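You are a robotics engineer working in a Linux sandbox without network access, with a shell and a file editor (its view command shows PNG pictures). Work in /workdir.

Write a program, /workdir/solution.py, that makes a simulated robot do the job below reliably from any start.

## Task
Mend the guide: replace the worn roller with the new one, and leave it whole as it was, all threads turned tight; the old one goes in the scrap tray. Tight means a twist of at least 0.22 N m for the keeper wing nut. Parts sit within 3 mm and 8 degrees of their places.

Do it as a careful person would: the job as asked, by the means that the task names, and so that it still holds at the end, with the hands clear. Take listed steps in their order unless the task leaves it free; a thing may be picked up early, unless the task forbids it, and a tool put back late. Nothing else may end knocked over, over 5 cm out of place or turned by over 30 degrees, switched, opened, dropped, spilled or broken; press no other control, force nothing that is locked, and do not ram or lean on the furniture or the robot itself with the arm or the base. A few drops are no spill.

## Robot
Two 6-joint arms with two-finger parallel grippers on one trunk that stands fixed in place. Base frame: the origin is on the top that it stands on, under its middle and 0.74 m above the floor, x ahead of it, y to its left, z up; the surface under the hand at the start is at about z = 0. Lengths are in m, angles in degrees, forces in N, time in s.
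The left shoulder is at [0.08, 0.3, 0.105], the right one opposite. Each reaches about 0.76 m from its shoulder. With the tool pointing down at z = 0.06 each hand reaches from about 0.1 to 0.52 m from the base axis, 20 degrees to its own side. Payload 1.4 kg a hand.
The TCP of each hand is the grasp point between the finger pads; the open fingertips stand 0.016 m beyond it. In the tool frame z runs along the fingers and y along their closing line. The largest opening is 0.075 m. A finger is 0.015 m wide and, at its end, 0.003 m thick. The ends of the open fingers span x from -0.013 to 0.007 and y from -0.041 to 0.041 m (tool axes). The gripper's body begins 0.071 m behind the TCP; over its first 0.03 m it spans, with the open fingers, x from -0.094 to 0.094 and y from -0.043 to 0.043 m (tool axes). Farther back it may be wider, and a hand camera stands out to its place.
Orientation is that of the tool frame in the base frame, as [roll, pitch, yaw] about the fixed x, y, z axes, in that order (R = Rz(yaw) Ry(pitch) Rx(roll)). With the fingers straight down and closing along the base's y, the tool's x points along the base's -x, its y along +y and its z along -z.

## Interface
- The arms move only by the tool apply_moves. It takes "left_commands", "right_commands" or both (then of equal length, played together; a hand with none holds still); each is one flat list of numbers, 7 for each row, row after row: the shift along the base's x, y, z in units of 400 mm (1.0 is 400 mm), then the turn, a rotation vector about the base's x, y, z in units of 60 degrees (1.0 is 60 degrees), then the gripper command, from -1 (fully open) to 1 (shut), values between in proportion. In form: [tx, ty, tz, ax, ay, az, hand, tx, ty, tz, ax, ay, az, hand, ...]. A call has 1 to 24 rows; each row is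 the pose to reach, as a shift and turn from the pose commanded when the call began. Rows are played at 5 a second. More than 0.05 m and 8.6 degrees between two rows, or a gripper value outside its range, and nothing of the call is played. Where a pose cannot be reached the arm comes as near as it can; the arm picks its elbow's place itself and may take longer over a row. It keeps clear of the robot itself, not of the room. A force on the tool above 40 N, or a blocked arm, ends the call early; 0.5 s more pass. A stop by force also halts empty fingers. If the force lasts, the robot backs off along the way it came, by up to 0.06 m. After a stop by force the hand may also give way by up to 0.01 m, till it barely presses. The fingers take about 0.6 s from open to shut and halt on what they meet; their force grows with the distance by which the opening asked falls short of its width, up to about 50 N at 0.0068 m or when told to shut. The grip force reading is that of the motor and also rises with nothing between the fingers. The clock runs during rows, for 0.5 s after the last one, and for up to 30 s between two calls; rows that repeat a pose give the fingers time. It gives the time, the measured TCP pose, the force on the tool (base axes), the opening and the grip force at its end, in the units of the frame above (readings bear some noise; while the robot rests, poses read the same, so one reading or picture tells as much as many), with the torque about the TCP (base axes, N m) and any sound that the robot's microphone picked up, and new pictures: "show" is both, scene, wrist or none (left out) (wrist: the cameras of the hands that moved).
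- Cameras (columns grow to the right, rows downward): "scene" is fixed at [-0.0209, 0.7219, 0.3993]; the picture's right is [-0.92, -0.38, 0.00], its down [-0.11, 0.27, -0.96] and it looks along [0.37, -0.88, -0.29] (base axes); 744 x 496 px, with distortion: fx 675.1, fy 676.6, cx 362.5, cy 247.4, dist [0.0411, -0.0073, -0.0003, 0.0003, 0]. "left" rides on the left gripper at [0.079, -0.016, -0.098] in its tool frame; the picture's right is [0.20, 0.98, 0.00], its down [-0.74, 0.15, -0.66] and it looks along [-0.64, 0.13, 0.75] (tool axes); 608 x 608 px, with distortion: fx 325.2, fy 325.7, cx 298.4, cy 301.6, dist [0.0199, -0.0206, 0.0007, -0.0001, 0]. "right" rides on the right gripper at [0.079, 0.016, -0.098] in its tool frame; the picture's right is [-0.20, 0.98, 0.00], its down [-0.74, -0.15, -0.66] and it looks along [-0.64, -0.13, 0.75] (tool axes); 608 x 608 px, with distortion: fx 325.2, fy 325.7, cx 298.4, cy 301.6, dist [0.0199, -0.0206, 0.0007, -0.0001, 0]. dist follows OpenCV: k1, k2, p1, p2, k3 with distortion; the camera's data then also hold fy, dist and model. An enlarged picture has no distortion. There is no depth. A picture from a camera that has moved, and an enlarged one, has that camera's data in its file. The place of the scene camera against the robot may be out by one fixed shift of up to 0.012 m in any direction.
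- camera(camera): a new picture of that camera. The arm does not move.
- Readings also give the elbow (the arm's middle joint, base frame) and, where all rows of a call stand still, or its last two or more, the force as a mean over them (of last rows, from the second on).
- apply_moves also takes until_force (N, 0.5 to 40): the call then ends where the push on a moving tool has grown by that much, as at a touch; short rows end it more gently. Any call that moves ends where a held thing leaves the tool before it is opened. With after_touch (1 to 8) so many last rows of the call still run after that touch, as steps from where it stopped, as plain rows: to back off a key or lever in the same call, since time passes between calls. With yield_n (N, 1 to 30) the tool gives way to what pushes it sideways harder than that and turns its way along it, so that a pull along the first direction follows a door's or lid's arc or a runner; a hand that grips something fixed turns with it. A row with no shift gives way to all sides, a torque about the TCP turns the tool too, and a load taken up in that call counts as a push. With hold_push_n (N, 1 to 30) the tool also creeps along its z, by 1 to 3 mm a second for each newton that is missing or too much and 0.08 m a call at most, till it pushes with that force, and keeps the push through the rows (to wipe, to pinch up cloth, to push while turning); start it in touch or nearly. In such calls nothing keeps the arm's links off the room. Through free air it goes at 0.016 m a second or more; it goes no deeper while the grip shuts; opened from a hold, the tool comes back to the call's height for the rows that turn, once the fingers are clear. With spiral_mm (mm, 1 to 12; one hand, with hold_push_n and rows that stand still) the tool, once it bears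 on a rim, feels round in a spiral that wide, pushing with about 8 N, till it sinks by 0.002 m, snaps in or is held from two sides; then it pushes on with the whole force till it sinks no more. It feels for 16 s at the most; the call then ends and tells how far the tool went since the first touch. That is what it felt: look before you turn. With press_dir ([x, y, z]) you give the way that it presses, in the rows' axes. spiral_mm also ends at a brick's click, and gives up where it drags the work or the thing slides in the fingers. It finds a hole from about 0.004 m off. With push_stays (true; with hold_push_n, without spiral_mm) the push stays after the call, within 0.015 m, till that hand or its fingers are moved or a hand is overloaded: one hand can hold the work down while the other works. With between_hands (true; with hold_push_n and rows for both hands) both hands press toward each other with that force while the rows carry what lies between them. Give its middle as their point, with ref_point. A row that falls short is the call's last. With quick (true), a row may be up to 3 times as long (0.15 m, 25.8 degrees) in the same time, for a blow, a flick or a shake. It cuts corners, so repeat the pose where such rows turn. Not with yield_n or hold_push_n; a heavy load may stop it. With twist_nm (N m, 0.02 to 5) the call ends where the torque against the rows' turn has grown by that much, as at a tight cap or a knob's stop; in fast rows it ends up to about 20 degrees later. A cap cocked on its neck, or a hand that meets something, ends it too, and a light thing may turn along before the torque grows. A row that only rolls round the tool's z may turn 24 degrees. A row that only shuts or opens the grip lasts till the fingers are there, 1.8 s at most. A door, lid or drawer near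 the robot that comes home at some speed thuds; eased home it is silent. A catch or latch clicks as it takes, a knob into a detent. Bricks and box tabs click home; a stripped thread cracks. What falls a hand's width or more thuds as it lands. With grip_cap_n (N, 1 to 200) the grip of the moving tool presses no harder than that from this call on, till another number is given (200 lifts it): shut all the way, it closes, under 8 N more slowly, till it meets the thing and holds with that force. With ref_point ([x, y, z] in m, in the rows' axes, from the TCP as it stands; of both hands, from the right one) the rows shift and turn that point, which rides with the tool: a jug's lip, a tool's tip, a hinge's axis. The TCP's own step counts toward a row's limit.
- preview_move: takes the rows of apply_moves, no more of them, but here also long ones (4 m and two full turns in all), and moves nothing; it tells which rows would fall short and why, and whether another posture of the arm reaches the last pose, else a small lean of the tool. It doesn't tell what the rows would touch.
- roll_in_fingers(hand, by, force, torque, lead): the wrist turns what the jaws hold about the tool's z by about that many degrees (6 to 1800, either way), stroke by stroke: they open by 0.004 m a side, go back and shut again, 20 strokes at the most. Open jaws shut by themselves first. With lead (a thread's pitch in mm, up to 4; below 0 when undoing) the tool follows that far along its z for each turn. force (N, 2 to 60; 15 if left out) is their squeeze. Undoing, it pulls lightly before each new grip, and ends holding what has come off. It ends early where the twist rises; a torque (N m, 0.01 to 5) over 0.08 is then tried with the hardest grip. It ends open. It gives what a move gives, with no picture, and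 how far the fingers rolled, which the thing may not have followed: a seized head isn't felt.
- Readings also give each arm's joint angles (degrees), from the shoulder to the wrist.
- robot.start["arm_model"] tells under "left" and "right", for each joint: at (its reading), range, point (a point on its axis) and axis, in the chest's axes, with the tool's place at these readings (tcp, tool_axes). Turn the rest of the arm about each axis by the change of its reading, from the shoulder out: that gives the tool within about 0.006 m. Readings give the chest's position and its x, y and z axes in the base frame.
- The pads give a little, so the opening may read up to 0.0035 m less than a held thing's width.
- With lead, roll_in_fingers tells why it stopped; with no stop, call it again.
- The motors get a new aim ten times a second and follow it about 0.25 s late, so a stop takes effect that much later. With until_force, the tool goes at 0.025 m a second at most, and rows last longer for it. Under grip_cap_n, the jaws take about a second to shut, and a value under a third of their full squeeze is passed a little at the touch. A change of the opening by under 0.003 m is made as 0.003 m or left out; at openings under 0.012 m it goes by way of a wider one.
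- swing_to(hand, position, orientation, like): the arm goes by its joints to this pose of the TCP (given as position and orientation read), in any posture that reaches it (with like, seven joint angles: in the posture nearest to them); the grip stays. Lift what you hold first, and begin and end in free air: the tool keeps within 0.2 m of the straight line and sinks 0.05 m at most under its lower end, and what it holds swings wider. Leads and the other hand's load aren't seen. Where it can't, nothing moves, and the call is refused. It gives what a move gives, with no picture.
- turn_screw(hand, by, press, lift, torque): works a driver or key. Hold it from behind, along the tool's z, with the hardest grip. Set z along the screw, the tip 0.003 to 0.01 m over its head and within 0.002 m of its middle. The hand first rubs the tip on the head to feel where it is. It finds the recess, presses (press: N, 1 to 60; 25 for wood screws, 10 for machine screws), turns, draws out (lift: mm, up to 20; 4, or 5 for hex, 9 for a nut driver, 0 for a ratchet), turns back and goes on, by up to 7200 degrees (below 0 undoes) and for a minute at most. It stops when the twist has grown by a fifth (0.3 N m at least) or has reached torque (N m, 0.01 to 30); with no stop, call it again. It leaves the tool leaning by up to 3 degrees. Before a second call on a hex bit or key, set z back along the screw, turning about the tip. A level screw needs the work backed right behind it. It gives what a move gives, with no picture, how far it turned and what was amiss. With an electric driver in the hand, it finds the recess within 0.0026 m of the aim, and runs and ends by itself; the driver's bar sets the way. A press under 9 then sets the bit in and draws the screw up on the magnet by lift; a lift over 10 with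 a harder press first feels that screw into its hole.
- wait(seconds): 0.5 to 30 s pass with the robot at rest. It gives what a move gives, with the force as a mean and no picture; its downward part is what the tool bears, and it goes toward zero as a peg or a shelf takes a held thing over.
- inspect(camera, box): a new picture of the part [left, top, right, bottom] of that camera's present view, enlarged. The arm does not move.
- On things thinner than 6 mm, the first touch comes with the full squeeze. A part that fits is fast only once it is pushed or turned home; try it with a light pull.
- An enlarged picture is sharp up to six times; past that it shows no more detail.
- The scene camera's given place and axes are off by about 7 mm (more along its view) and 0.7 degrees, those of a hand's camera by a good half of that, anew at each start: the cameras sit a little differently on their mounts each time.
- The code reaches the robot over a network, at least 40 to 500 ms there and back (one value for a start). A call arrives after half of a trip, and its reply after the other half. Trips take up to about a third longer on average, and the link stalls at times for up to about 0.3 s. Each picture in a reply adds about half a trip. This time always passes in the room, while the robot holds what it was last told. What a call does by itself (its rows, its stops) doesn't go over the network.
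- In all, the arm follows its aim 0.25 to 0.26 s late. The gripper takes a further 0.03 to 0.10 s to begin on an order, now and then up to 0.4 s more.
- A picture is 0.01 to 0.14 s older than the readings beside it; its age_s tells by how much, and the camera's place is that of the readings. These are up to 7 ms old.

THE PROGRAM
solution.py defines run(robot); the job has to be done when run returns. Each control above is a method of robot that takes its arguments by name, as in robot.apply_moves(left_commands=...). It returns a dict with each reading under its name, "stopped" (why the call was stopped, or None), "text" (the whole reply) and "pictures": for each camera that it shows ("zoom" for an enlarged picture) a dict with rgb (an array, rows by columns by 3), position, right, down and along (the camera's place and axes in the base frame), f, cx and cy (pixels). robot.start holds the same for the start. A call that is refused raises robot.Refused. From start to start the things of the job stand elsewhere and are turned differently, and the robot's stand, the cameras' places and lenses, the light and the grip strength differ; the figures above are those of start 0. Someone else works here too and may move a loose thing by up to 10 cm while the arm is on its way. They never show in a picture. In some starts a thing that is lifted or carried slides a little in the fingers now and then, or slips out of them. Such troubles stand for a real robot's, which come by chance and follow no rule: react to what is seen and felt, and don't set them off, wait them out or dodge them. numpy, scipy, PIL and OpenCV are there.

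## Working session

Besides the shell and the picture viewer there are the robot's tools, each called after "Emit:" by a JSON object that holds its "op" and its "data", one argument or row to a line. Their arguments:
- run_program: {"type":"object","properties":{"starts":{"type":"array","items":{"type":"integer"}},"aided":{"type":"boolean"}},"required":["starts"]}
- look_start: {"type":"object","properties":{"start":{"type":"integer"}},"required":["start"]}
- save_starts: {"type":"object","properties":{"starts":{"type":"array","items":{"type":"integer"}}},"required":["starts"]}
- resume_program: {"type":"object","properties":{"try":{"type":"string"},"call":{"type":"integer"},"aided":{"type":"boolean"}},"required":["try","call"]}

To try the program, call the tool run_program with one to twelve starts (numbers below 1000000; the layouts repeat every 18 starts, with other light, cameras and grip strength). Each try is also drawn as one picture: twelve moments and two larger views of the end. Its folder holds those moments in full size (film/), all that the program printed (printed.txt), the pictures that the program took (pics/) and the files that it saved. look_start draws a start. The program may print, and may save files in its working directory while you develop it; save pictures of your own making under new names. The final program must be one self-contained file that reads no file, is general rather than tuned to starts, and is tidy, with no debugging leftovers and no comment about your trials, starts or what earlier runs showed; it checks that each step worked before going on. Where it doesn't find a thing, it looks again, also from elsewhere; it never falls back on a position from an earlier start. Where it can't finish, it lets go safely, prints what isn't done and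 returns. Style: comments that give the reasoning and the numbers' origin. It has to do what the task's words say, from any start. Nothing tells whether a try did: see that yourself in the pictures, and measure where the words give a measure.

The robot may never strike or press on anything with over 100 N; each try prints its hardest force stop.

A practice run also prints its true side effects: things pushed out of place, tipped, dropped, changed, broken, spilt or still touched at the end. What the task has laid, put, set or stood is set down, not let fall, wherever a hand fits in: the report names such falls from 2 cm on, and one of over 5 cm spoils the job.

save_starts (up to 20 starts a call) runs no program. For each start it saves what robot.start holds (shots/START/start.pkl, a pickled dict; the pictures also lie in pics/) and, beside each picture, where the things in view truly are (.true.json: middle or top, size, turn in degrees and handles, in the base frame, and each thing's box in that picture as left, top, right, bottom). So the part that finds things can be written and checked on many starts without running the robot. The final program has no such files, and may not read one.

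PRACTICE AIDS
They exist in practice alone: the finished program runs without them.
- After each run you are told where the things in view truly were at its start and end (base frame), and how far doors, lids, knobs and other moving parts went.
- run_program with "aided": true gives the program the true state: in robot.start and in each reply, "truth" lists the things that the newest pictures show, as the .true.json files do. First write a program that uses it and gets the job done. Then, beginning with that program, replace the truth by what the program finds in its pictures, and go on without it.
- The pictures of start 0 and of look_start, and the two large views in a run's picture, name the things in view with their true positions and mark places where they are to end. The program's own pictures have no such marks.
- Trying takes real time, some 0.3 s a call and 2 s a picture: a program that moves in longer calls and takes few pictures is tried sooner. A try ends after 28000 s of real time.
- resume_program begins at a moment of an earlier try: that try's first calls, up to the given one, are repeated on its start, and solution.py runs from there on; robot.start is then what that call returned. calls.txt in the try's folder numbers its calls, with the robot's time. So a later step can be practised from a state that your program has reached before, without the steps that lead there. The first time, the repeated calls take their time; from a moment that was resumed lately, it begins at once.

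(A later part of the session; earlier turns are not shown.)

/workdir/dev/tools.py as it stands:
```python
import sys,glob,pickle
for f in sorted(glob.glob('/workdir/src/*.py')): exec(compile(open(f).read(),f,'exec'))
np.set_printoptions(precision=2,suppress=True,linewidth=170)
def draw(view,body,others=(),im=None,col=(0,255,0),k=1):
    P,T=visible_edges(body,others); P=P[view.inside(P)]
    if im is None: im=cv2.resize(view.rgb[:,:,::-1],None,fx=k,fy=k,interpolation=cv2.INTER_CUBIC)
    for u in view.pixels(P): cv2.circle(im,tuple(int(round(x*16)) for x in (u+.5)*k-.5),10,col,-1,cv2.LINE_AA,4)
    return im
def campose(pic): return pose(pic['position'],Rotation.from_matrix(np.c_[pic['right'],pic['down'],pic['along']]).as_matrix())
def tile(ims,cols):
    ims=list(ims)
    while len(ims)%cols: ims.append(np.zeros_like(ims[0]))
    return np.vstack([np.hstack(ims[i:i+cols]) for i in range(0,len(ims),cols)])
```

```bash
cd /workdir && sed -n 361,700p src/60_job.py
```

```text
        self.lift(hand, part)

    def lift(self, hand, part):
        """Take over a part that the fingers have just gripped, and so centred, and draw it off its post."""
        tool = hand.tool()
        part.flip(-tool[:3, 2])
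        part.face(-tool[:3, 0])
        part.in_hand, part.spanned = inverse(tool) @ part.pose, hand.gap
        part.in_hand[1, 3] -= carry(part.in_hand, UP * part.hold)[1]
        hand.load, part.mounted = part, False
        if self.over_post(part):
            T = raised(tool, STUD_TOP + 10 * MM - part.position[2])
            hand.slide(T)
            if hand.miss(T)[2] < -6 * MM:
                hand.shake([T] * 12, 3.5, 2)
            if hand.miss(T)[2] < -6 * MM:
                hand.slide(tool)
                hand.load, part.lost = None, True
                raise Trouble(f"the {part.name} sticks on its post")

    # ---- setting down

    def free_spot(self, part, hands, near, margin=35 * MM):
        """A place on the board, near a point, which these hands reach and where they have room."""
        obstacles = self.obstacles(part)
        spots = [np.array([x, y, BOARD]) for x in np.arange(-0.135, 0.06, 0.015) for y in np.arange(-0.36, 0.37, 0.015)]
        spots = [p for p in spots if all(0.23 < hand.distance(p) < 0.52 for hand in hands)]
        for p in sorted(spots, key=lambda p: np.linalg.norm(p[:2] - near) + 2 * max(
                0, max(hand.distance(p) for hand in hands) - 0.34)):
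            place = pose(p, yawed(hands[0].bearing(p)))
            points = carry(place, part.points)
            tools = {hand: pointing(p + UP * part.hold, hand.bearing(p), LEAN) for hand in hands}
            if points[:, 0].min() > -0.165 and room(points, obstacles) > margin and all(
                    room(carry(T, hull(OPEN)), obstacles) > 15 * MM and hand.reaches(T) for hand, T in tools.items()):
                return place
        raise Trouble(f"there is no free place for the {part.name}")

    def check_load(self, hand, view=None):
        """See how a part sits in the fingers, where it may have slid."""
        part = hand.load
        hand.follow()
        view = view or hand.view(part.surroundings(10 * MM))
        if not self.measure(hand, part, view, [2.5, 2.5, 2.5, 4, 4, 3], 0.55):
            self.measure(hand, part, view, [5, 5, 5, 12, 12, 5])
        part.face(-hand.tool()[:3, 0])
        part.in_hand = inverse(hand.tool()) @ part.pose

    def set_down(self, hand, place):
        """Lower what a hand holds till it rests at a place, let go and rise."""
        part = hand.load
        self.travel(hand, raised(place, 16 * MM) @ inverse(part.in_hand), 4 * MM)
        self.check_load(hand)
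        hand.slide(raised(place, -6 * MM) @ inverse(part.in_hand))
        part.pose = pose([*(hand.tool() @ part.in_hand)[:2, 3], place[2, 3]], place[:3, :3])
        if tilt(place) < 40 * DEG:
            part.pose = pose([*part.position[:2], part.heights().min()], yawed(heading(place)))
        self.let_go(hand, part.heights().max() + 12 * MM - carry(hand.tool(), TIP)[2])
        part.lost = not self.check(hand, part)

    def let_go(self, hand, rise):
        """Ease the push, open the fingers and rise."""
        hand.load = None
        hand.play([hand.q])
        hand.slide(raised(hand.tool(), rise), 7 * MM, gap=hand.gap + 14 * MM)

    def turn_up(self, hand):
        """Stand up a part that was taken on its side, by leaning the hand the other way.

        Within 25 degrees of upright it rights itself. Failing that, it is laid down across
        the arm, where the hand can lean farther when it takes it again.
        """
        part = hand.load
        spot = self.free_spot(part, [hand], hand.tool()[:2, 3], 70 * MM)[:3, 3]
        ahead, obstacles, places = hand.bearing(spot), self.obstacles(part), []
        side = np.copysign(1, facing(hand.tool(), ahead) - ahead)
        for turn, lean in itertools.product((90, 70, 50), range(-44, 45, 4)):
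            place = pose(spot, (pointing(spot, ahead + side * turn * DEG, lean * DEG) @ part.in_hand)[:3, :3])
            place = raised(place, BOARD - part.heights(place).min())
            T = place @ inverse(part.in_hand)
            if room(carry(T, hull(hand.gap + 14 * MM)), obstacles, BOARD - MM) > 0 and hand.reaches(T):
                places.append(place)
        if not places:
            raise Trouble(f"there is no room to stand the {part.name} up")
        self.set_down(hand, min(places, key=lambda place: round(
            tilt(place) if tilt(place) < 25 * DEG else np.pi + abs(tilt(place) - np.pi / 2), 3)))

    def empty_hand(self):
        hand = self.active
        if hand.load and hand.load.in_hand[2, 2] > -np.cos(40 * DEG):
            self.turn_up(hand)
        elif hand.load:
            self.set_down(hand, self.free_spot(hand.load, [hand], hand.tool()[:2, 3]))

    def lay_aside(self, part):
        hand = self.left
        for _ in range(3):
            if part.lost:
                self.search(part)
            # A part that has fallen clear of the guide may lie there till it is needed.
            if hand.load is not part and room(carry(part.pose, part.points), self.guide(part)) > 20 * MM:
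                return
            self.take(hand, part)
            self.set_down(hand, self.free_spot(part, [hand], np.array([-0.02, 0.2])))
        raise Trouble(f"the {part.name} does not stay where it is put")

    def scrap(self):
        """The tray stands on the right arm's side, so the left arm passes the worn roller over."""
        worn, tray, hand = self.worn, self.tray, self.right
        for _ in range(5):
            for part in (self.new, tray, worn):
                if part.lost:
                    self.search(part)
            x, y, z = abs(carry(inverse(tray.pose), worn.middle()))
            if hand.load is None and x < 65 * MM and y < 35 * MM and z < 36 * MM:
                return
            self.take(hand, worn)
            stance = yawed(hand.bearing(tray.position))
            self.travel(hand, raised(pose(tray.position, stance), tray.height + 20 * MM) @ inverse(worn.in_hand), 5 * MM)
            tray.lost = not self.check(hand, tray, 0.6)
            if not tray.lost:
                self.set_down(hand, pose([*tray.position[:2], BOARD + 4 * MM], stance))
                tray.lost = not self.check(hand, tray, 0.6)
        raise Trouble("the worn roller does not stay in the scrap tray")

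    # ---- onto the posts

    def thread_on(self, hand, place):
        """Lower what a hand holds over its stud or studs, down to place."""
        part = hand.load
        ledges = [z for z in (STUD_TOP, SHOULDER) if z > place[2, 3] + 2 * MM]

        def tool_at(z):
            return raised(place, z - place[2, 3]) @ inverse(part.in_hand)

        self.travel(hand, tool_at(STUD_TOP + 9 * MM))
        for _ in range(6):
            hand.follow()
            near = part.surroundings(5 * MM)
            views = [hand.view(), hand.view(np.r_[near, near - 25 * MM * UP])]
            hand.locate(views, self.guide(), part.shape())
            self.check_load(hand, views[-1])
            hand.settle(tool_at(STUD_TOP + 4 * MM), 1.2 * MM)
            if all(self.pass_ledge(hand, tool_at(ledge), tool_at(ledge - 5 * MM)) for ledge in ledges):
                T = tool_at(place[2, 3])
                hand.slide(raised(T, -3 * MM))
                if hand.miss(T)[2] < 2.5 * MM:
                    part.pose, part.mounted = place, True
                    return
            hand.slide(tool_at(STUD_TOP + 9 * MM))
            hand.settle(tool_at(STUD_TOP + 9 * MM))
        raise Trouble(f"the {part.name} does not go on")

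    def pass_ledge(self, hand, on, below):
        """Sink past a ledge. If the part comes to rest on it, feel round in a widening spiral."""
        hand.slide(below, 3 * MM)
        if hand.miss(on)[2] > -2.5 * MM:
            spiral = [shifted(below, yawed(0.8 * k)[:, 0] * k * 0.17 * MM) for k in range(20)]
            hand.shake(spiral + [below] * 3, 2.3, 2.0)
        return hand.miss(on)[2] < -2.5 * MM

    def put_on(self, part):
        hand = self.left
        if part.lost:
            self.search(part)
        if not part.mounted:
            self.take(hand, part)
            ahead = hand.bearing(part.home[:3, 3])
            part.pose = part.home
            part.face(yawed(ahead + wrap(-ahead, np.pi) * (part.body is COLLAR))[:, 0])
            self.thread_on(hand, part.pose)
            self.let_go(hand, STUD_TOP + 10 * MM - part.home[2, 3] - part.hold)
            if not (self.check(hand, part) and self.sits(part)):
                part.lost, part.mounted = True, False
                raise Trouble(f"the {part.name} does not sit in its place")
        part.pose = part.home

    # ---- the nuts

    def wrench(self, nut, yaw, slant):
        """The tool round a nut's hub, with the wings along yaw.

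        Leaning by 12 degrees in its own frame, the tool has the wrist right over the stud, so
        that a stroke moves the three light joints alone. slant tips the whole stroke outward.
        """
        hub = np.r_[nut.home[:2, 3], nut.position[2] + 8 * MM]
        return turned(pointing(hub + UP * (nut.hold - 8 * MM), yaw, 12 * DEG),
                      -slant * yawed(self.left.bearing(hub))[:, 1], hub)

    def slant_for(self, nut):
        """The least slant with which both ends of a half turn are in reach."""
        ahead = self.left.bearing(nut.home[:3, 3])
        for slant in np.arange(0, 13) * DEG:
            if all(self.left.reaches(raised(self.wrench(nut, ahead + end, slant), THREAD_TOP - nut.position[2]))
                   for end in (-np.pi / 2, np.pi / 2)):
                return slant
        raise Trouble("a wing nut is out of reach")

    def sweep(self, nut, first, last, slant, step):
        count = 1 + int(abs(last - first) / step)
        return [self.wrench(nut, yaw, slant) for yaw in np.linspace(first, last, count + 1)[1:]]

    def see_nut(self, nut, doubt):
        """Measure a nut's height and turn on its stud."""
        hand = self.left
        views = [hand.view(), hand.view(nut.surroundings(6 * MM))]
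        hand.locate(views, self.guide(nut), nut.shape())
        for turn in (0, 60, -60):
            fit = hand.fit(views[1:], NUT, nut.pose @ at(yaw=turn * DEG), [0.7 * MM, 0.7 * MM, doubt, 0.03, 0.03, 0.3],
                           self.obstacles(nut))
            if fit.score > 0.58:
                nut.pose = pose([*nut.home[:2, 3], fit.place[2, 3]], yawed(heading(fit.place)))
                return
        nut.lost, nut.mounted = True, False
        raise Trouble("a wing nut is not on its stud")

    def approach(self, nut, slant):
        """Bring the wide open fingers down on either side of a nut."""
        hand = self.use(self.left)
        ahead = hand.bearing(nut.position)
        self.travel(hand, raised(self.wrench(nut, ahead, slant + 8 * DEG), 26 * MM), gap=62 * MM)
        self.see_nut(nut, 2 * MM)
        hand.slide(self.wrench(nut, ahead, slant), 6 * MM)

    def ready(self, nut, way, slant, stroke=STROKE):
        """Turn the open fingers back against way as far as the wings allow, and look at the nut."""
        hand = self.left
        ahead = hand.bearing(nut.position)
        for look in (True, False):
            back = (way * (heading(nut.pose) - ahead) + stroke + ASKEW) % np.pi - stroke - ASKEW
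            yaw = ahead + way * max(back, -stroke)
            now, T = facing(hand.tool(hand.goal), ahead), self.wrench(nut, yaw, slant)
            if look or abs(yaw - now) > 10 * DEG or np.linalg.norm(hand.miss(T)) > 2.5 * MM:
                hand.settle(T, 2.5 * MM, self.sweep(nut, now, yaw, slant, 21 * DEG), 62 * MM if look else None)
            if look:
                self.see_nut(nut, 1 * MM)
        return yaw

    def turn(self, nut, first, last, slant, step=21 * DEG, squeeze=2.2 * MM, **options):
        """Pinch the hub lightly, so that it can rock between the pads, and turn it."""
        hand = self.left
        done = hand.play(hand.joints(self.sweep(nut, first, last, slant, step)), nut.width - squeeze, **options)
        reached = facing(hand.tool(), last)
        if abs(hand.gap - nut.width) < 2.5 * MM:
            height = np.clip(nut.position[2] + PITCH * (reached - first) / (2 * np.pi), SEAT, THREAD_TOP)
            nut.pose = pose([*nut.home[:2, 3], height], yawed(reached))
        return done

    def comes_off(self, nut, pinched):
        """Pull lightly on a nut that was pinched at this pose of the tool."""
        hand = self.left
        T = hand.tool(hand.goal)
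        hand.shake([raised(T, max(hand.miss(T)[2], 0) + 7 * MM)] * 8)
        rise = hand.miss(pinched)[2]
        if rise > 3.5 * MM and hand.gap > nut.width - 1.5 * MM:
            nut.pose = raised(nut.pose, rise)
            return True
        hand.shake([T] * 4)
        return False

    def unscrew(self, nut):
        hand = self.left
        if nut.lost:
            self.search(nut)
        if nut.mounted:
            slant, ahead = self.slant_for(nut), hand.bearing(nut.position)
            self.approach(nut, slant)
            for _ in range(26):
                yaw = self.ready(nut, 1, slant)
                pinched = hand.tool()
                self.turn(nut, yaw, ahead + STROKE, slant)
                # Near the thread's end the fingers open only on a nut that a pull shows to be held.
                if nut.position[2] > THREAD_TOP - 0.8 * MM and self.comes_off(nut, pinched):
                    break
            else:
                raise Trouble("a wing nut does not come off")
            hand.play([hand.q], 0)
            self.lift(hand, nut)
        self.lay_aside(nut)

    def fasten(self, nut):
        hand = self.left
        ahead = hand.bearing(nut.home[:3, 3])
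        if nut.lost:
            self.search(nut)
        if not nut.mounted:
            self.take(hand, nut)
            self.thread_on(hand, pose([*nut.home[:2, 3], THREAD_TOP], yawed(ahead)))
            self.let_go(hand, nut.height)
        slant = self.slant_for(nut)
        self.approach(nut, slant)
        stops = 0
        for _ in range(32):
            # Under a tight twist the hub slips till the wings bear on the pads, which takes a longer stroke.
            stroke = STROKE + 10 * DEG * (nut.position[2] < SEAT + 0.6 * MM)
            yaw = self.ready(nut, -1, slant, stroke)
            if nut.position[2] > SEAT + 1.1 * MM:
                self.turn(nut, yaw, ahead - stroke, slant)
            elif not self.turn(nut, yaw, ahead - stroke, slant, 4 * DEG, nut.width, twist_nm=TIGHT):
                stops += 1
                if stops == 2:
                    break
        else:
            raise Trouble("a wing nut does not get tight")
        hand.slide(raised(hand.tool(), nut.height + 5 * MM), 7 * MM, gap=40 * MM)
        self.see_nut(nut, 1 * MM)

    # ---- when a step fails

    def recover(self):
        """Open empty fingers, and rise clear of whatever they are near."""
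        hand = self.active
        if hand.awake and not hand.load:
            hand.play([hand.q], min(hand.gap + 14 * MM, OPEN))
            hand.slide(raised(hand.tool(), max(0, 0.15 - hand.tool()[2, 3])), 8 * MM)

    def attempt(self, step):
        for tries in range(6):
            try:
                if tries:
                    self.recover()
                step()
                return True
            except Trouble as trouble:
                print(f"Noticed that {trouble}.")
        return False

    def give_up(self):
        self.attempt(self.empty_hand)
        self.attempt(self.withdraw)


def run(robot):
    job = Job(robot)
    steps = job.steps()
    while steps and job.attempt(steps[0][1]):
        steps.pop(0)
    if steps:
        job.give_up()
        print("Not done:", "; ".join(name for name, _ in steps))
```

```bash
cd /workdir && cat dev/harness.py dev/build.sh dev/mock.py dev/summ.py
```

```text
import os, sys, traceback
STARTNO = int(os.getcwd().split('start')[-1].split('_')[0]) if 'start' in os.getcwd() else -1
DEPTH = [0]
NAMES = {id(NUT): 'keeper wing nut', id(COLLAR): 'spacer collar', id(PLATE): 'keeper plate', id(WASHER): 'bronze washer', id(ROLLER): 'roller', id(TRAY): 'scrap tray'}
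def L(*a): log('  ' * DEPTH[0] + ' '.join(map(str, a)))
def mm(v): return '[%s]' % ' '.join('%.1f' % x for x in np.asarray(v) / MM)
def truth_of(body, place):
    R = SPY[0]
    if not R.truth or id(body) not in NAMES or JOB[0].new.home is None: return ''
    t = R.truth['things'] if isinstance(R.truth, dict) else R.truth
    b = [x for x in t if x['name'] == 'guide bracket']
    if b: W = pose([*b[0]['centre'][:2], 0], yawed((b[0]['yaw'] + 90) * DEG)) @ at(-5); ORIGIN[0] = inverse(W)
    c = [x for x in t if NAMES[id(body)] in x['name'] and 'centre' in x]
    if not c or ORIGIN[0] is None: return 'truth -'
    h = {id(NUT): 11, id(ROLLER): 22, id(TRAY): 14}.get(id(body), 4) * MM
    mid = carry(place, UP * h)
    x = min(c, key=lambda x: np.linalg.norm(carry(ORIGIN[0], x['centre']) - mid))
    return 'true mid %s yaw %.0f tilt %.0f err %s' % (mm(carry(ORIGIN[0], x['centre'])), x['yaw'], x['tilt'], mm(mid - carry(ORIGIN[0], x['centre'])))
SPY, JOB, ORIGIN = [None], [None], [None]
def wrapped(cls, name, before=None, after=None):
    f = getattr(cls, name)
    def g(s, *a, **k):
        if before: before(s, *a, **k)
        DEPTH[0] += bool(before)
        try: r = f(s, *a, **k)
        finally: DEPTH[0] -= bool(before)
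        if after: after(s, r, *a, **k)
        return r
    setattr(cls, name, g)
def brief(x):
    return x.name if hasattr(x, 'name') else ps(x) if getattr(x, 'shape', 0) == (4, 4) else mm(x) if isinstance(x, np.ndarray) else '%.3g' % x if isinstance(x, float) else str(x)[:20]
for n_ in 'survey search take pick empty_hand_ lift set_down let_go thread_on pass_ledge approach comes_off recover wake withdraw spot turn_up tighten start_thread verify give_up'.split():
    if hasattr(Job, n_):
        wrapped(Job, n_, lambda s, *a, n_=n_, **k: L(n_.upper(), '#%d t%.0f' % (SPY[0].n, SPY[0].moved['clock']), *map(brief, a)),
                (lambda s, r, *a, n_=n_, **k: L('->', r)) if n_ in ('pass_ledge', 'comes_off', 'spot') else None)
def fit_done(s, fit, views, body, place, doubt, others=(), pivot=None):
    name = NAMES.get(id(body), 'guide').split()[-1]; p = pose(pivot) if pivot is not None else place
    L('fit', name, '#%d %.2f v%.1f' % (SPY[0].n, fit.score, fit.seen), 'moved', tw(twist(p, fit.place @ inverse(place) @ p)), *([ps(fit.place), truth_of(body, fit.place)] if name != 'guide' else []))
    FITS[0] += 1
    overlay('o%03d_%s_%d' % (SPY[0].n, name, FITS[0]), views[-1], [placed(fit.pose, body)], fit.others)
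    RECORD.append(dict(n=SPY[0].n, name=name, camera=s.camera(), in_camera=s.in_camera, gap=s.gap, guess=place, place=fit.place, score=fit.score, doubt=doubt, hand=s.name,
                       parts=[(p.pose, p.mounted, p.lost) for p in JOB[0].parts], truth=SPY[0].truth, seen=fit.seen))
FITS, RECORD = [0], []
wrapped(Hand, 'fit', None, fit_done)
def moved(tag):
    def after(s, r, T, *a, **k):
        T = T[-1] if isinstance(T, list) else T
        d = twist(T, s.tool()); d[:3] = s.miss(T)
        L(tag, 'tip', mm(carry(s.tool(), TIP)), 'miss', tw(d), SPY[0].feel(s.name), *(['sag', np.round(s.sag / DEG, 1)] if tag == 'settle' else []))
    return after
_shake = Hand.shake
def shake(s, poses, *a, **k):
    r = _shake(s, poses, *a, **k); caller = sys._getframe(1).f_code.co_name
    moved(caller)(s, r, poses); return r
Hand.shake = shake
_play = Hand.play
def play(s, path=(), gap=None, **o):
    r = _play(s, path, gap, **o); caller = sys._getframe(1).f_code.co_name
    if caller != 'shake':
        d = twist(s.tool(s.goal), s.tool()); L(caller, 'rows', len(path), 'yaw %.1f' % (facing(s.tool(), 0) / DEG), 'lag', tw(d), SPY[0].feel(s.name), o or '')
    return r
Hand.play = play
wrapped(Hand, 'find_fingers', None, lambda s, r, v: L('fingers', r, tw(twist(np.eye(4), s.mount @ s.in_camera))))
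HAND_KEYS = 'q grip sag awake gap goal aim in_camera'.split()
def checkpoint(job, k):
    st = dict(k=k, n=SPY[0].n, start={a: b for a, b in FIRST[0].items()}, grey=job.grey, active=job.active.name, origin=ORIGIN[0],
              parts=[{a: b for a, b in p.__dict__.items() if a not in ('body', 'points', 'width', 'hold', 'weight', 'height', 'radius')} for p in job.parts])
    for h in (job.left, job.right):
        st[h.name] = dict({a: getattr(h, a) for a in HAND_KEYS}, load=job.parts.index(h.load) if h.load else None, cal={a: b for a, b in h.calibration.__dict__.items() if a != 'arm'})
    dump('ck%02d' % k, st); dump('record', RECORD)
FIRST = [None]
def begin(robot):
    R = SPY[0] = Spy(robot); k = 0
    if robot.start['clock'] > 0:
        here = robot.start
        import glob
        st = [pickle.load(open(f, 'rb')) for f in open('/workdir/dev/resume.txt').read().split()]
        st = min(st, key=lambda st: abs(Arm(st['start'], 'left').forward(st['left']['q'])[0][:3, 3] - here['left_position']).max() if 'left_position' in here else 0)
        R.start = FIRST[0] = st['start']; R.n = st['n']; k = st['k']; ORIGIN[0] = st['origin']
        job = JOB[0] = Job(R); job.active = getattr(job, st['active']); job.grey = st['grey']
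        for p, d in zip(job.parts, st['parts']): p.__dict__.update(d)
        for h in (job.left, job.right):
            d = st[h.name]; h.__dict__.update({a: d[a] for a in HAND_KEYS}); h.calibration.__dict__.update(d['cal']); h.load = None if d['load'] is None else job.parts[d['load']]
    else:
        FIRST[0] = robot.start; job = JOB[0] = Job(R)
    return job, k
_print = print
def print(*a, **k):
    _print(*a, **k)
    if 'file' not in k: log('PRINT', *a)
def play_steps(job, steps, k=0):
    for k, (name, step) in list(enumerate(steps))[k:]:
        DEPTH[0] = 0; log('=== %d %s #%d t%.0f real %.0f' % (k, name, SPY[0].n, SPY[0].moved['clock'], time.time() - T0))
        if not job.attempt(step):
            print('Not done', k, name)
            if hasattr(job, 'give_up'): job.give_up()
            return False
        if 'clock' not in SPY[0].last: job.active.play([job.active.goal])
        checkpoint(job, k + 1)
    log('=== end #%d t%.0f real %.0f' % (SPY[0].n, SPY[0].moved['clock'], time.time() - T0)); return True
T0 = time.time()
def run(robot):
    job, k = begin(robot)
    try: play_steps(job, plan(job) if 'plan' in globals() else job.steps(), k)
    except Exception: log(traceback.format_exc()); raise
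    finally: dump('record', RECORD)
#!/bin/bash
# build.sh [experiment.py]: src + hooks + experiment -> solution.py
cd /workdir
if [ -z "$1" ]; then cat src/*.py > solution.py; else cat src/*.py dev/hooks.py "$@" > solution.py; fi
python3 -m py_compile solution.py
# kinematic mock: python3 dev/mock.py START...
import sys, json, time
exec(open('/workdir/dev/tools.py').read())
class Mock:
    class Refused(Exception): pass
    def __init__(s, n):
        s.start = pickle.load(open(f'/workdir/shots/{n}/start.pkl', 'rb'))
        s.things = {}
        for f in glob.glob(f'/workdir/shots/{n}/pics/*.true.json'):
            for t in json.load(open(f))['things']:
                if 'centre' in t: s.things[t['name'], tuple(t['centre'])] = t
        s.things = list(s.things.values())
        c = s.get('keeper plate')[0]['centre']; s.W = pose([c[0], c[1], 0])
        s.clock = 0; s.calls = 0; s.pics = 0; s.contact = 0; s.low = (1, ''); s.st = {}
        for h in ('left', 'right'):
            a = Arm(s.start, h); s.st[h] = dict(arm=a, q=a.zero, T=a.forward(a.zero)[0], gap=.075)
    def get(s, n): return [t for t in s.things if t['name'] == n]
    def apply_moves(s, left_commands=None, right_commands=None, quick=False, twist_nm=None, **kw):
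        h = 'left' if left_commands else 'right'; rows = np.reshape(left_commands or right_commands, (-1, 7)); S = s.st[h]
        assert len(rows) <= 24 and abs(rows[:, 6]).max() <= 1
        T0 = prev = S['T']; H = getattr(s.job, h); stopped = None
        for r in rows:
            T = twisted(T0, r[:6] * np.repeat([.4, 60 * DEG], 3)); d = twist(prev, T); k = 3 if quick else 1
            assert np.linalg.norm(d[:3]) <= .05 * k and np.linalg.norm(d[3:]) <= 8.6 * DEG * k, d
            prev = T; S['q'] = S['arm'].solve(T, S['q'])
            over = np.maximum(S['q'] - S['arm'].high, S['arm'].low - S['q'])
            if over.max() > 0 or abs(twist(S['arm'].forward(S['q'])[0], T)).max() > 1e-3: print('   LIMIT', h, S['q'] / DEG)
            want = .0375 * (1 - r[6]); tool = H.tool(S['q']); tip = carry(tool, TIP); S['gap'] = want; held = None
            for p in s.job.parts:
                if p.width and want < p.width and (H.load is p or S.get('held') is p or (H.load is None and not p.lost and np.linalg.norm(carry(p.pose, UP * p.hold) - tip) < .004)): S['gap'] = p.width; held = p
            S['held'] = held
            if held: s.contact += .2
            if r[6] == rows[-1, 6] and H.awake and s.job.new.home is not None:
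                near = [p for p in s.job.parts if p.width and not p.lost and np.linalg.norm(carry(p.pose, UP * p.hold)[:2] - tip[:2]) < .012]
                pts = carry(tool, hull(S['gap'])); ob = [o for o in s.job.obstacles(held, *near)]
                if near or held: ob = [o for o in ob if np.linalg.norm(o[1][:2, 3] - tip[:2]) > .012]
                c = room(pts, ob)
                if c < s.low[0]: s.low = (c, 'tip %s' % (tip / MM).round())
        S['T'] = prev; s.clock += .2 * len(rows) + .8; s.calls += 1
        if held: s.contact += .8
        out = dict(text='', stopped='twist' if twist_nm and held.position[2] < SEAT + 1e-4 else None)
        q = S['q'] - (H.pushing(S['q'], H.load.weight) if H.load else 0)
        if held and held.body is NUT and held.mounted and held.position[2] < THREAD_TOP - 1e-5 and not twist_nm:
            q = H.joints([raised(H.tool(q), held.position[2] + held.hold - carry(H.tool(q), TIP)[2])], q)[0]
        T = S['arm'].forward(q)[0]
        out.update({h + '_position': T[:3, 3], h + '_orientation': Rotation.from_matrix(T[:3, :3]).as_euler('xyz', degrees=True), h + '_finger_gap': S['gap'], h + '_moment': [0, 0, 0], h + '_joint angles': np.insert(q, 2, 0) / DEG})
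        return out
def one(n):
    R = Mock(n); job = R.job = Job(R); B = inverse(R.W)
    def view(self, points=None): R.pics += 1; return 1
    Hand.view = view; Hand.locate = lambda *a: True; Hand.find_fingers = lambda *a: True; Job.measure = lambda *a: True
    def see_nut(s, nut, doubt): R.pics += 2
    Job.see_nut = see_nut
    def survey(s):
        s.use(s.left); s.lookout(s.left, np.array([.37, .1])); s.left.calibration.base = s.right.calibration.base = B
        for turn in (-0.5, 0.6, 0): s.travel(s.left, pointing(np.array([-0.03, 0.02, 0.15]), s.left.bearing(np.zeros(2)) + turn, LEAN))
        s.worn.name, s.new.home, s.grey = 'worn roller', s.worn.home, 70
    Job.survey = survey
    def spot(s, hand, part, target):
        t = R.get('scrap tray')[0] if part is s.tray else min(R.get('new roller'), key=lambda t: t['centre'][2])
        Rm = yawed(t['yaw'] * DEG) if part is s.tray else rot([0, -t['tilt'] * DEG, 0])
        part.pose = B @ pose(t['centre'], Rm) @ pose(-UP * part.height / 2); return True
    Job.spot = spot
    line_ = []
    for name, step in job.steps():
        t0 = R.clock; R.low = (1, '')
        step()
        line_.append('%s:%.0fs/%.0f' % (name.split()[0], R.clock - t0, R.low[0] / MM))
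    print(n, 'clock %.0f contact %.0f calls %d pics %d' % (R.clock, R.contact, R.calls, R.pics), 'slants', [round(job.slant_for(x) / DEG) for x in job.nuts], ' '.join(line_), flush=True)
for n in sys.argv[1:]:
    try: one(int(n))
    except Trouble as e: print(n, 'TROUBLE', e)
# summ.py RUN : one block per start
import sys,glob,re
for d in sorted(glob.glob('/workdir/runs/%s_start*'%sys.argv[1]),key=lambda d:int(d.split('start')[-1])):
    if len(sys.argv)>2 and d.split('start')[-1] not in sys.argv[2:]: continue
    out=[]; 
    for l in open(d+'/log.txt'):
        if l.startswith('==='):
            m=re.search(r'=== (\w+).* t(\d+)',l); out.append('%s@%s'%m.groups())
        elif l.startswith('PRINT'): out.append('\n   <'+l[6:].strip().replace('Noticed that ','')+'>')
        elif '! call' in l and not re.search(r"None \['hardest", l) and 'twist' not in l and 'torque' not in l: out.append('\n   !'+l.strip()[7:150])
        elif 'Traceback' in l: out.append('TRACEBACK')
        elif re.match(r'\s*(SEARCH|TURN_UP)',l): out.append('('+' '.join(l.split()[:2]+l.split()[3:])+')')
    print(d.split('/')[-1],' '.join(out))
```

```bash
cd /workdir && cat dev/hooks.py dev/replay.py | head -120; ls runs | tail -15; grep -n "twist_nm" runs/015_start0/log.txt | cut -c1-220 | head -20
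```

```text
# ---- dev only
import pickle, time
LOG = open('log.txt', 'w'); TIMES = open('times.txt', 'w')
np.set_printoptions(precision=1, suppress=True, linewidth=200)
def log(*a):
    print(*a, file=LOG, flush=True)
def dump(name, obj):
    pickle.dump(obj, open(name + '.pkl', 'wb'))
def tw(v):
    return '[%s | %s]' % (' '.join('%.1f' % x for x in v[:3] / MM), ' '.join('%.1f' % x for x in v[3:] / DEG))
def ps(T):
    return '(%s yaw %.1f tilt %.1f)' % (' '.join('%.1f' % x for x in T[:3, 3] / MM), heading(T) / DEG, tilt(T) / DEG)
class Spy:
    def __init__(s, robot):
        s.r = robot; s.Refused = robot.Refused; s.start = robot.start; s.last = robot.start; s.n = 0; s.truth = robot.start.get('truth')
        s.moved = robot.start
    def __getattr__(s, k):
        f = getattr(s.r, k)
        def g(**kw):
            t0 = time.time(); r = f(**kw); s.n += 1; s.last = r
            print(s.n, k, '%.1f %.2f' % (t0 % 10000, time.time() - t0), r.get('clock'), file=TIMES, flush=True)
            if r.get('truth'): s.truth = r['truth']
            if 'clock' in r: s.moved = r
            extra = [l for l in r['text'].split('\n') if l.strip() and not l.startswith(('left_', 'right_', 'clock', 'chest')) and 'joints allow' not in l and 'so far' not in l and k not in ('camera', 'inspect')]
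            if extra or r['stopped']: log('   ! call', s.n, r['stopped'], extra)
            return r
        return g
    def things(s, name):
        t = s.truth['things'] if isinstance(s.truth, dict) else s.truth
        return [x for x in t if x['name'] == name]
    def feel(s, h='left'):
        r = s.moved
        return '#%d t %.0f F %s M %s gap %.1f gf %.0f' % (s.n, r['clock'], r[h + '_force'], r[h + '_moment'], r[h + '_finger_gap'] * 1e3, r[h + '_finger_force'])
def overlay(name, view, bodies, others=()):
    im = np.ascontiguousarray(view.rgb[:, :, ::-1])
    for body, col in zip(bodies, [(0, 255, 0), (255, 0, 255), (255, 255, 0), (0, 0, 255)]):
        P, T = visible_edges(body, others); P = P[view.inside(P)]
        for u in view.pixels(P): cv2.circle(im, tuple(int(round(x * 16)) for x in u), 8, col, -1, cv2.LINE_AA, 4)
    cv2.imwrite(name + '.jpg', im)
exec(open('/workdir/dev/tools.py').read())
import json, os
from PIL import Image
class Run:
    def __init__(s, name):
        s.dir = '/workdir/runs/' + name
        calls = [l.split() for l in open(s.dir + '/calls.txt')]
        ns = [int(c[0]) for c in calls if c[-1] in ('camera', 'inspect')]
        files = [f for f in sorted(glob.glob(s.dir + '/pics/*.png'), key=lambda f: int(os.path.basename(f).split('_')[0])) if not os.path.basename(f).startswith('000')]
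        s.files = dict(zip(ns, files)); s.rec = pickle.load(open(s.dir + '/record.pkl', 'rb'))
    def view(s, n):
        f = s.files[n]; d = json.load(open(f[:-3] + 'json')); d['rgb'] = np.array(Image.open(f).convert('RGB')); return View(d)
def handshape(r): return placed(r['in_camera'], fingers(r['gap']) + [(PALM, np.eye(4))])
def true_things(r):
    t = r['truth']['things'] if isinstance(r['truth'], dict) else r['truth']
    return [x for x in t if 'centre' in x]
014_start7
014_start8
014_start9
015_start0
015_start1
015_start11
015_start12
015_start13
015_start14
015_start17
015_start2
015_start3
015_start4
015_start8
015_start9
582:turn rows 46 yaw -134.2 lag [-2.0 -1.3 -0.5 | -1.0 0.6 1.8] #456 t 1100 F [-2.7, 1.1, 0.0] M [0.01, 0.15, 0.05] gap 16.5 gf 49 {'twist_nm': 0.45}
588:turn rows 51 yaw -85.9 lag [0.0 0.0 0.0 | 0.0 0.0 0.0] #462 t 1120 F [-0.1, -0.1, 0.4] M [0.08, 0.05, -0.01] gap 16.5 gf 50 {'twist_nm': 0.45}
594:turn rows 21 yaw -87.8 lag [0.0 0.0 0.0 | 0.0 0.0 0.0] #467 t 1132 F [0.1, 0.4, -0.5] M [0.04, 0.11, -0.13] gap 16.5 gf 50 {'twist_nm': 0.45}
694:turn rows 46 yaw -123.1 lag [-1.4 0.5 -1.7 | -0.2 0.2 1.8] #558 t 1352 F [-2.2, 0.6, 0.5] M [-0.14, -0.12, 0.06] gap 17.5 gf 50 {'twist_nm': 0.45}
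699:turn rows 49 yaw -76.2 lag [0.0 0.0 0.0 | 0.0 0.0 0.0] #563 t 1369 F [-0.1, -0.3, -0.7] M [-0.05, 0.05, -0.02] gap 16.5 gf 50 {'twist_nm': 0.45}
708:turn rows 21 yaw -78.6 lag [0.0 0.0 0.0 | 0.0 0.0 0.0] #571 t 1391 F [1.0, 0.4, -0.4] M [0.04, 0.07, -0.22] gap 16.5 gf 50 {'twist_nm': 0.45}
```

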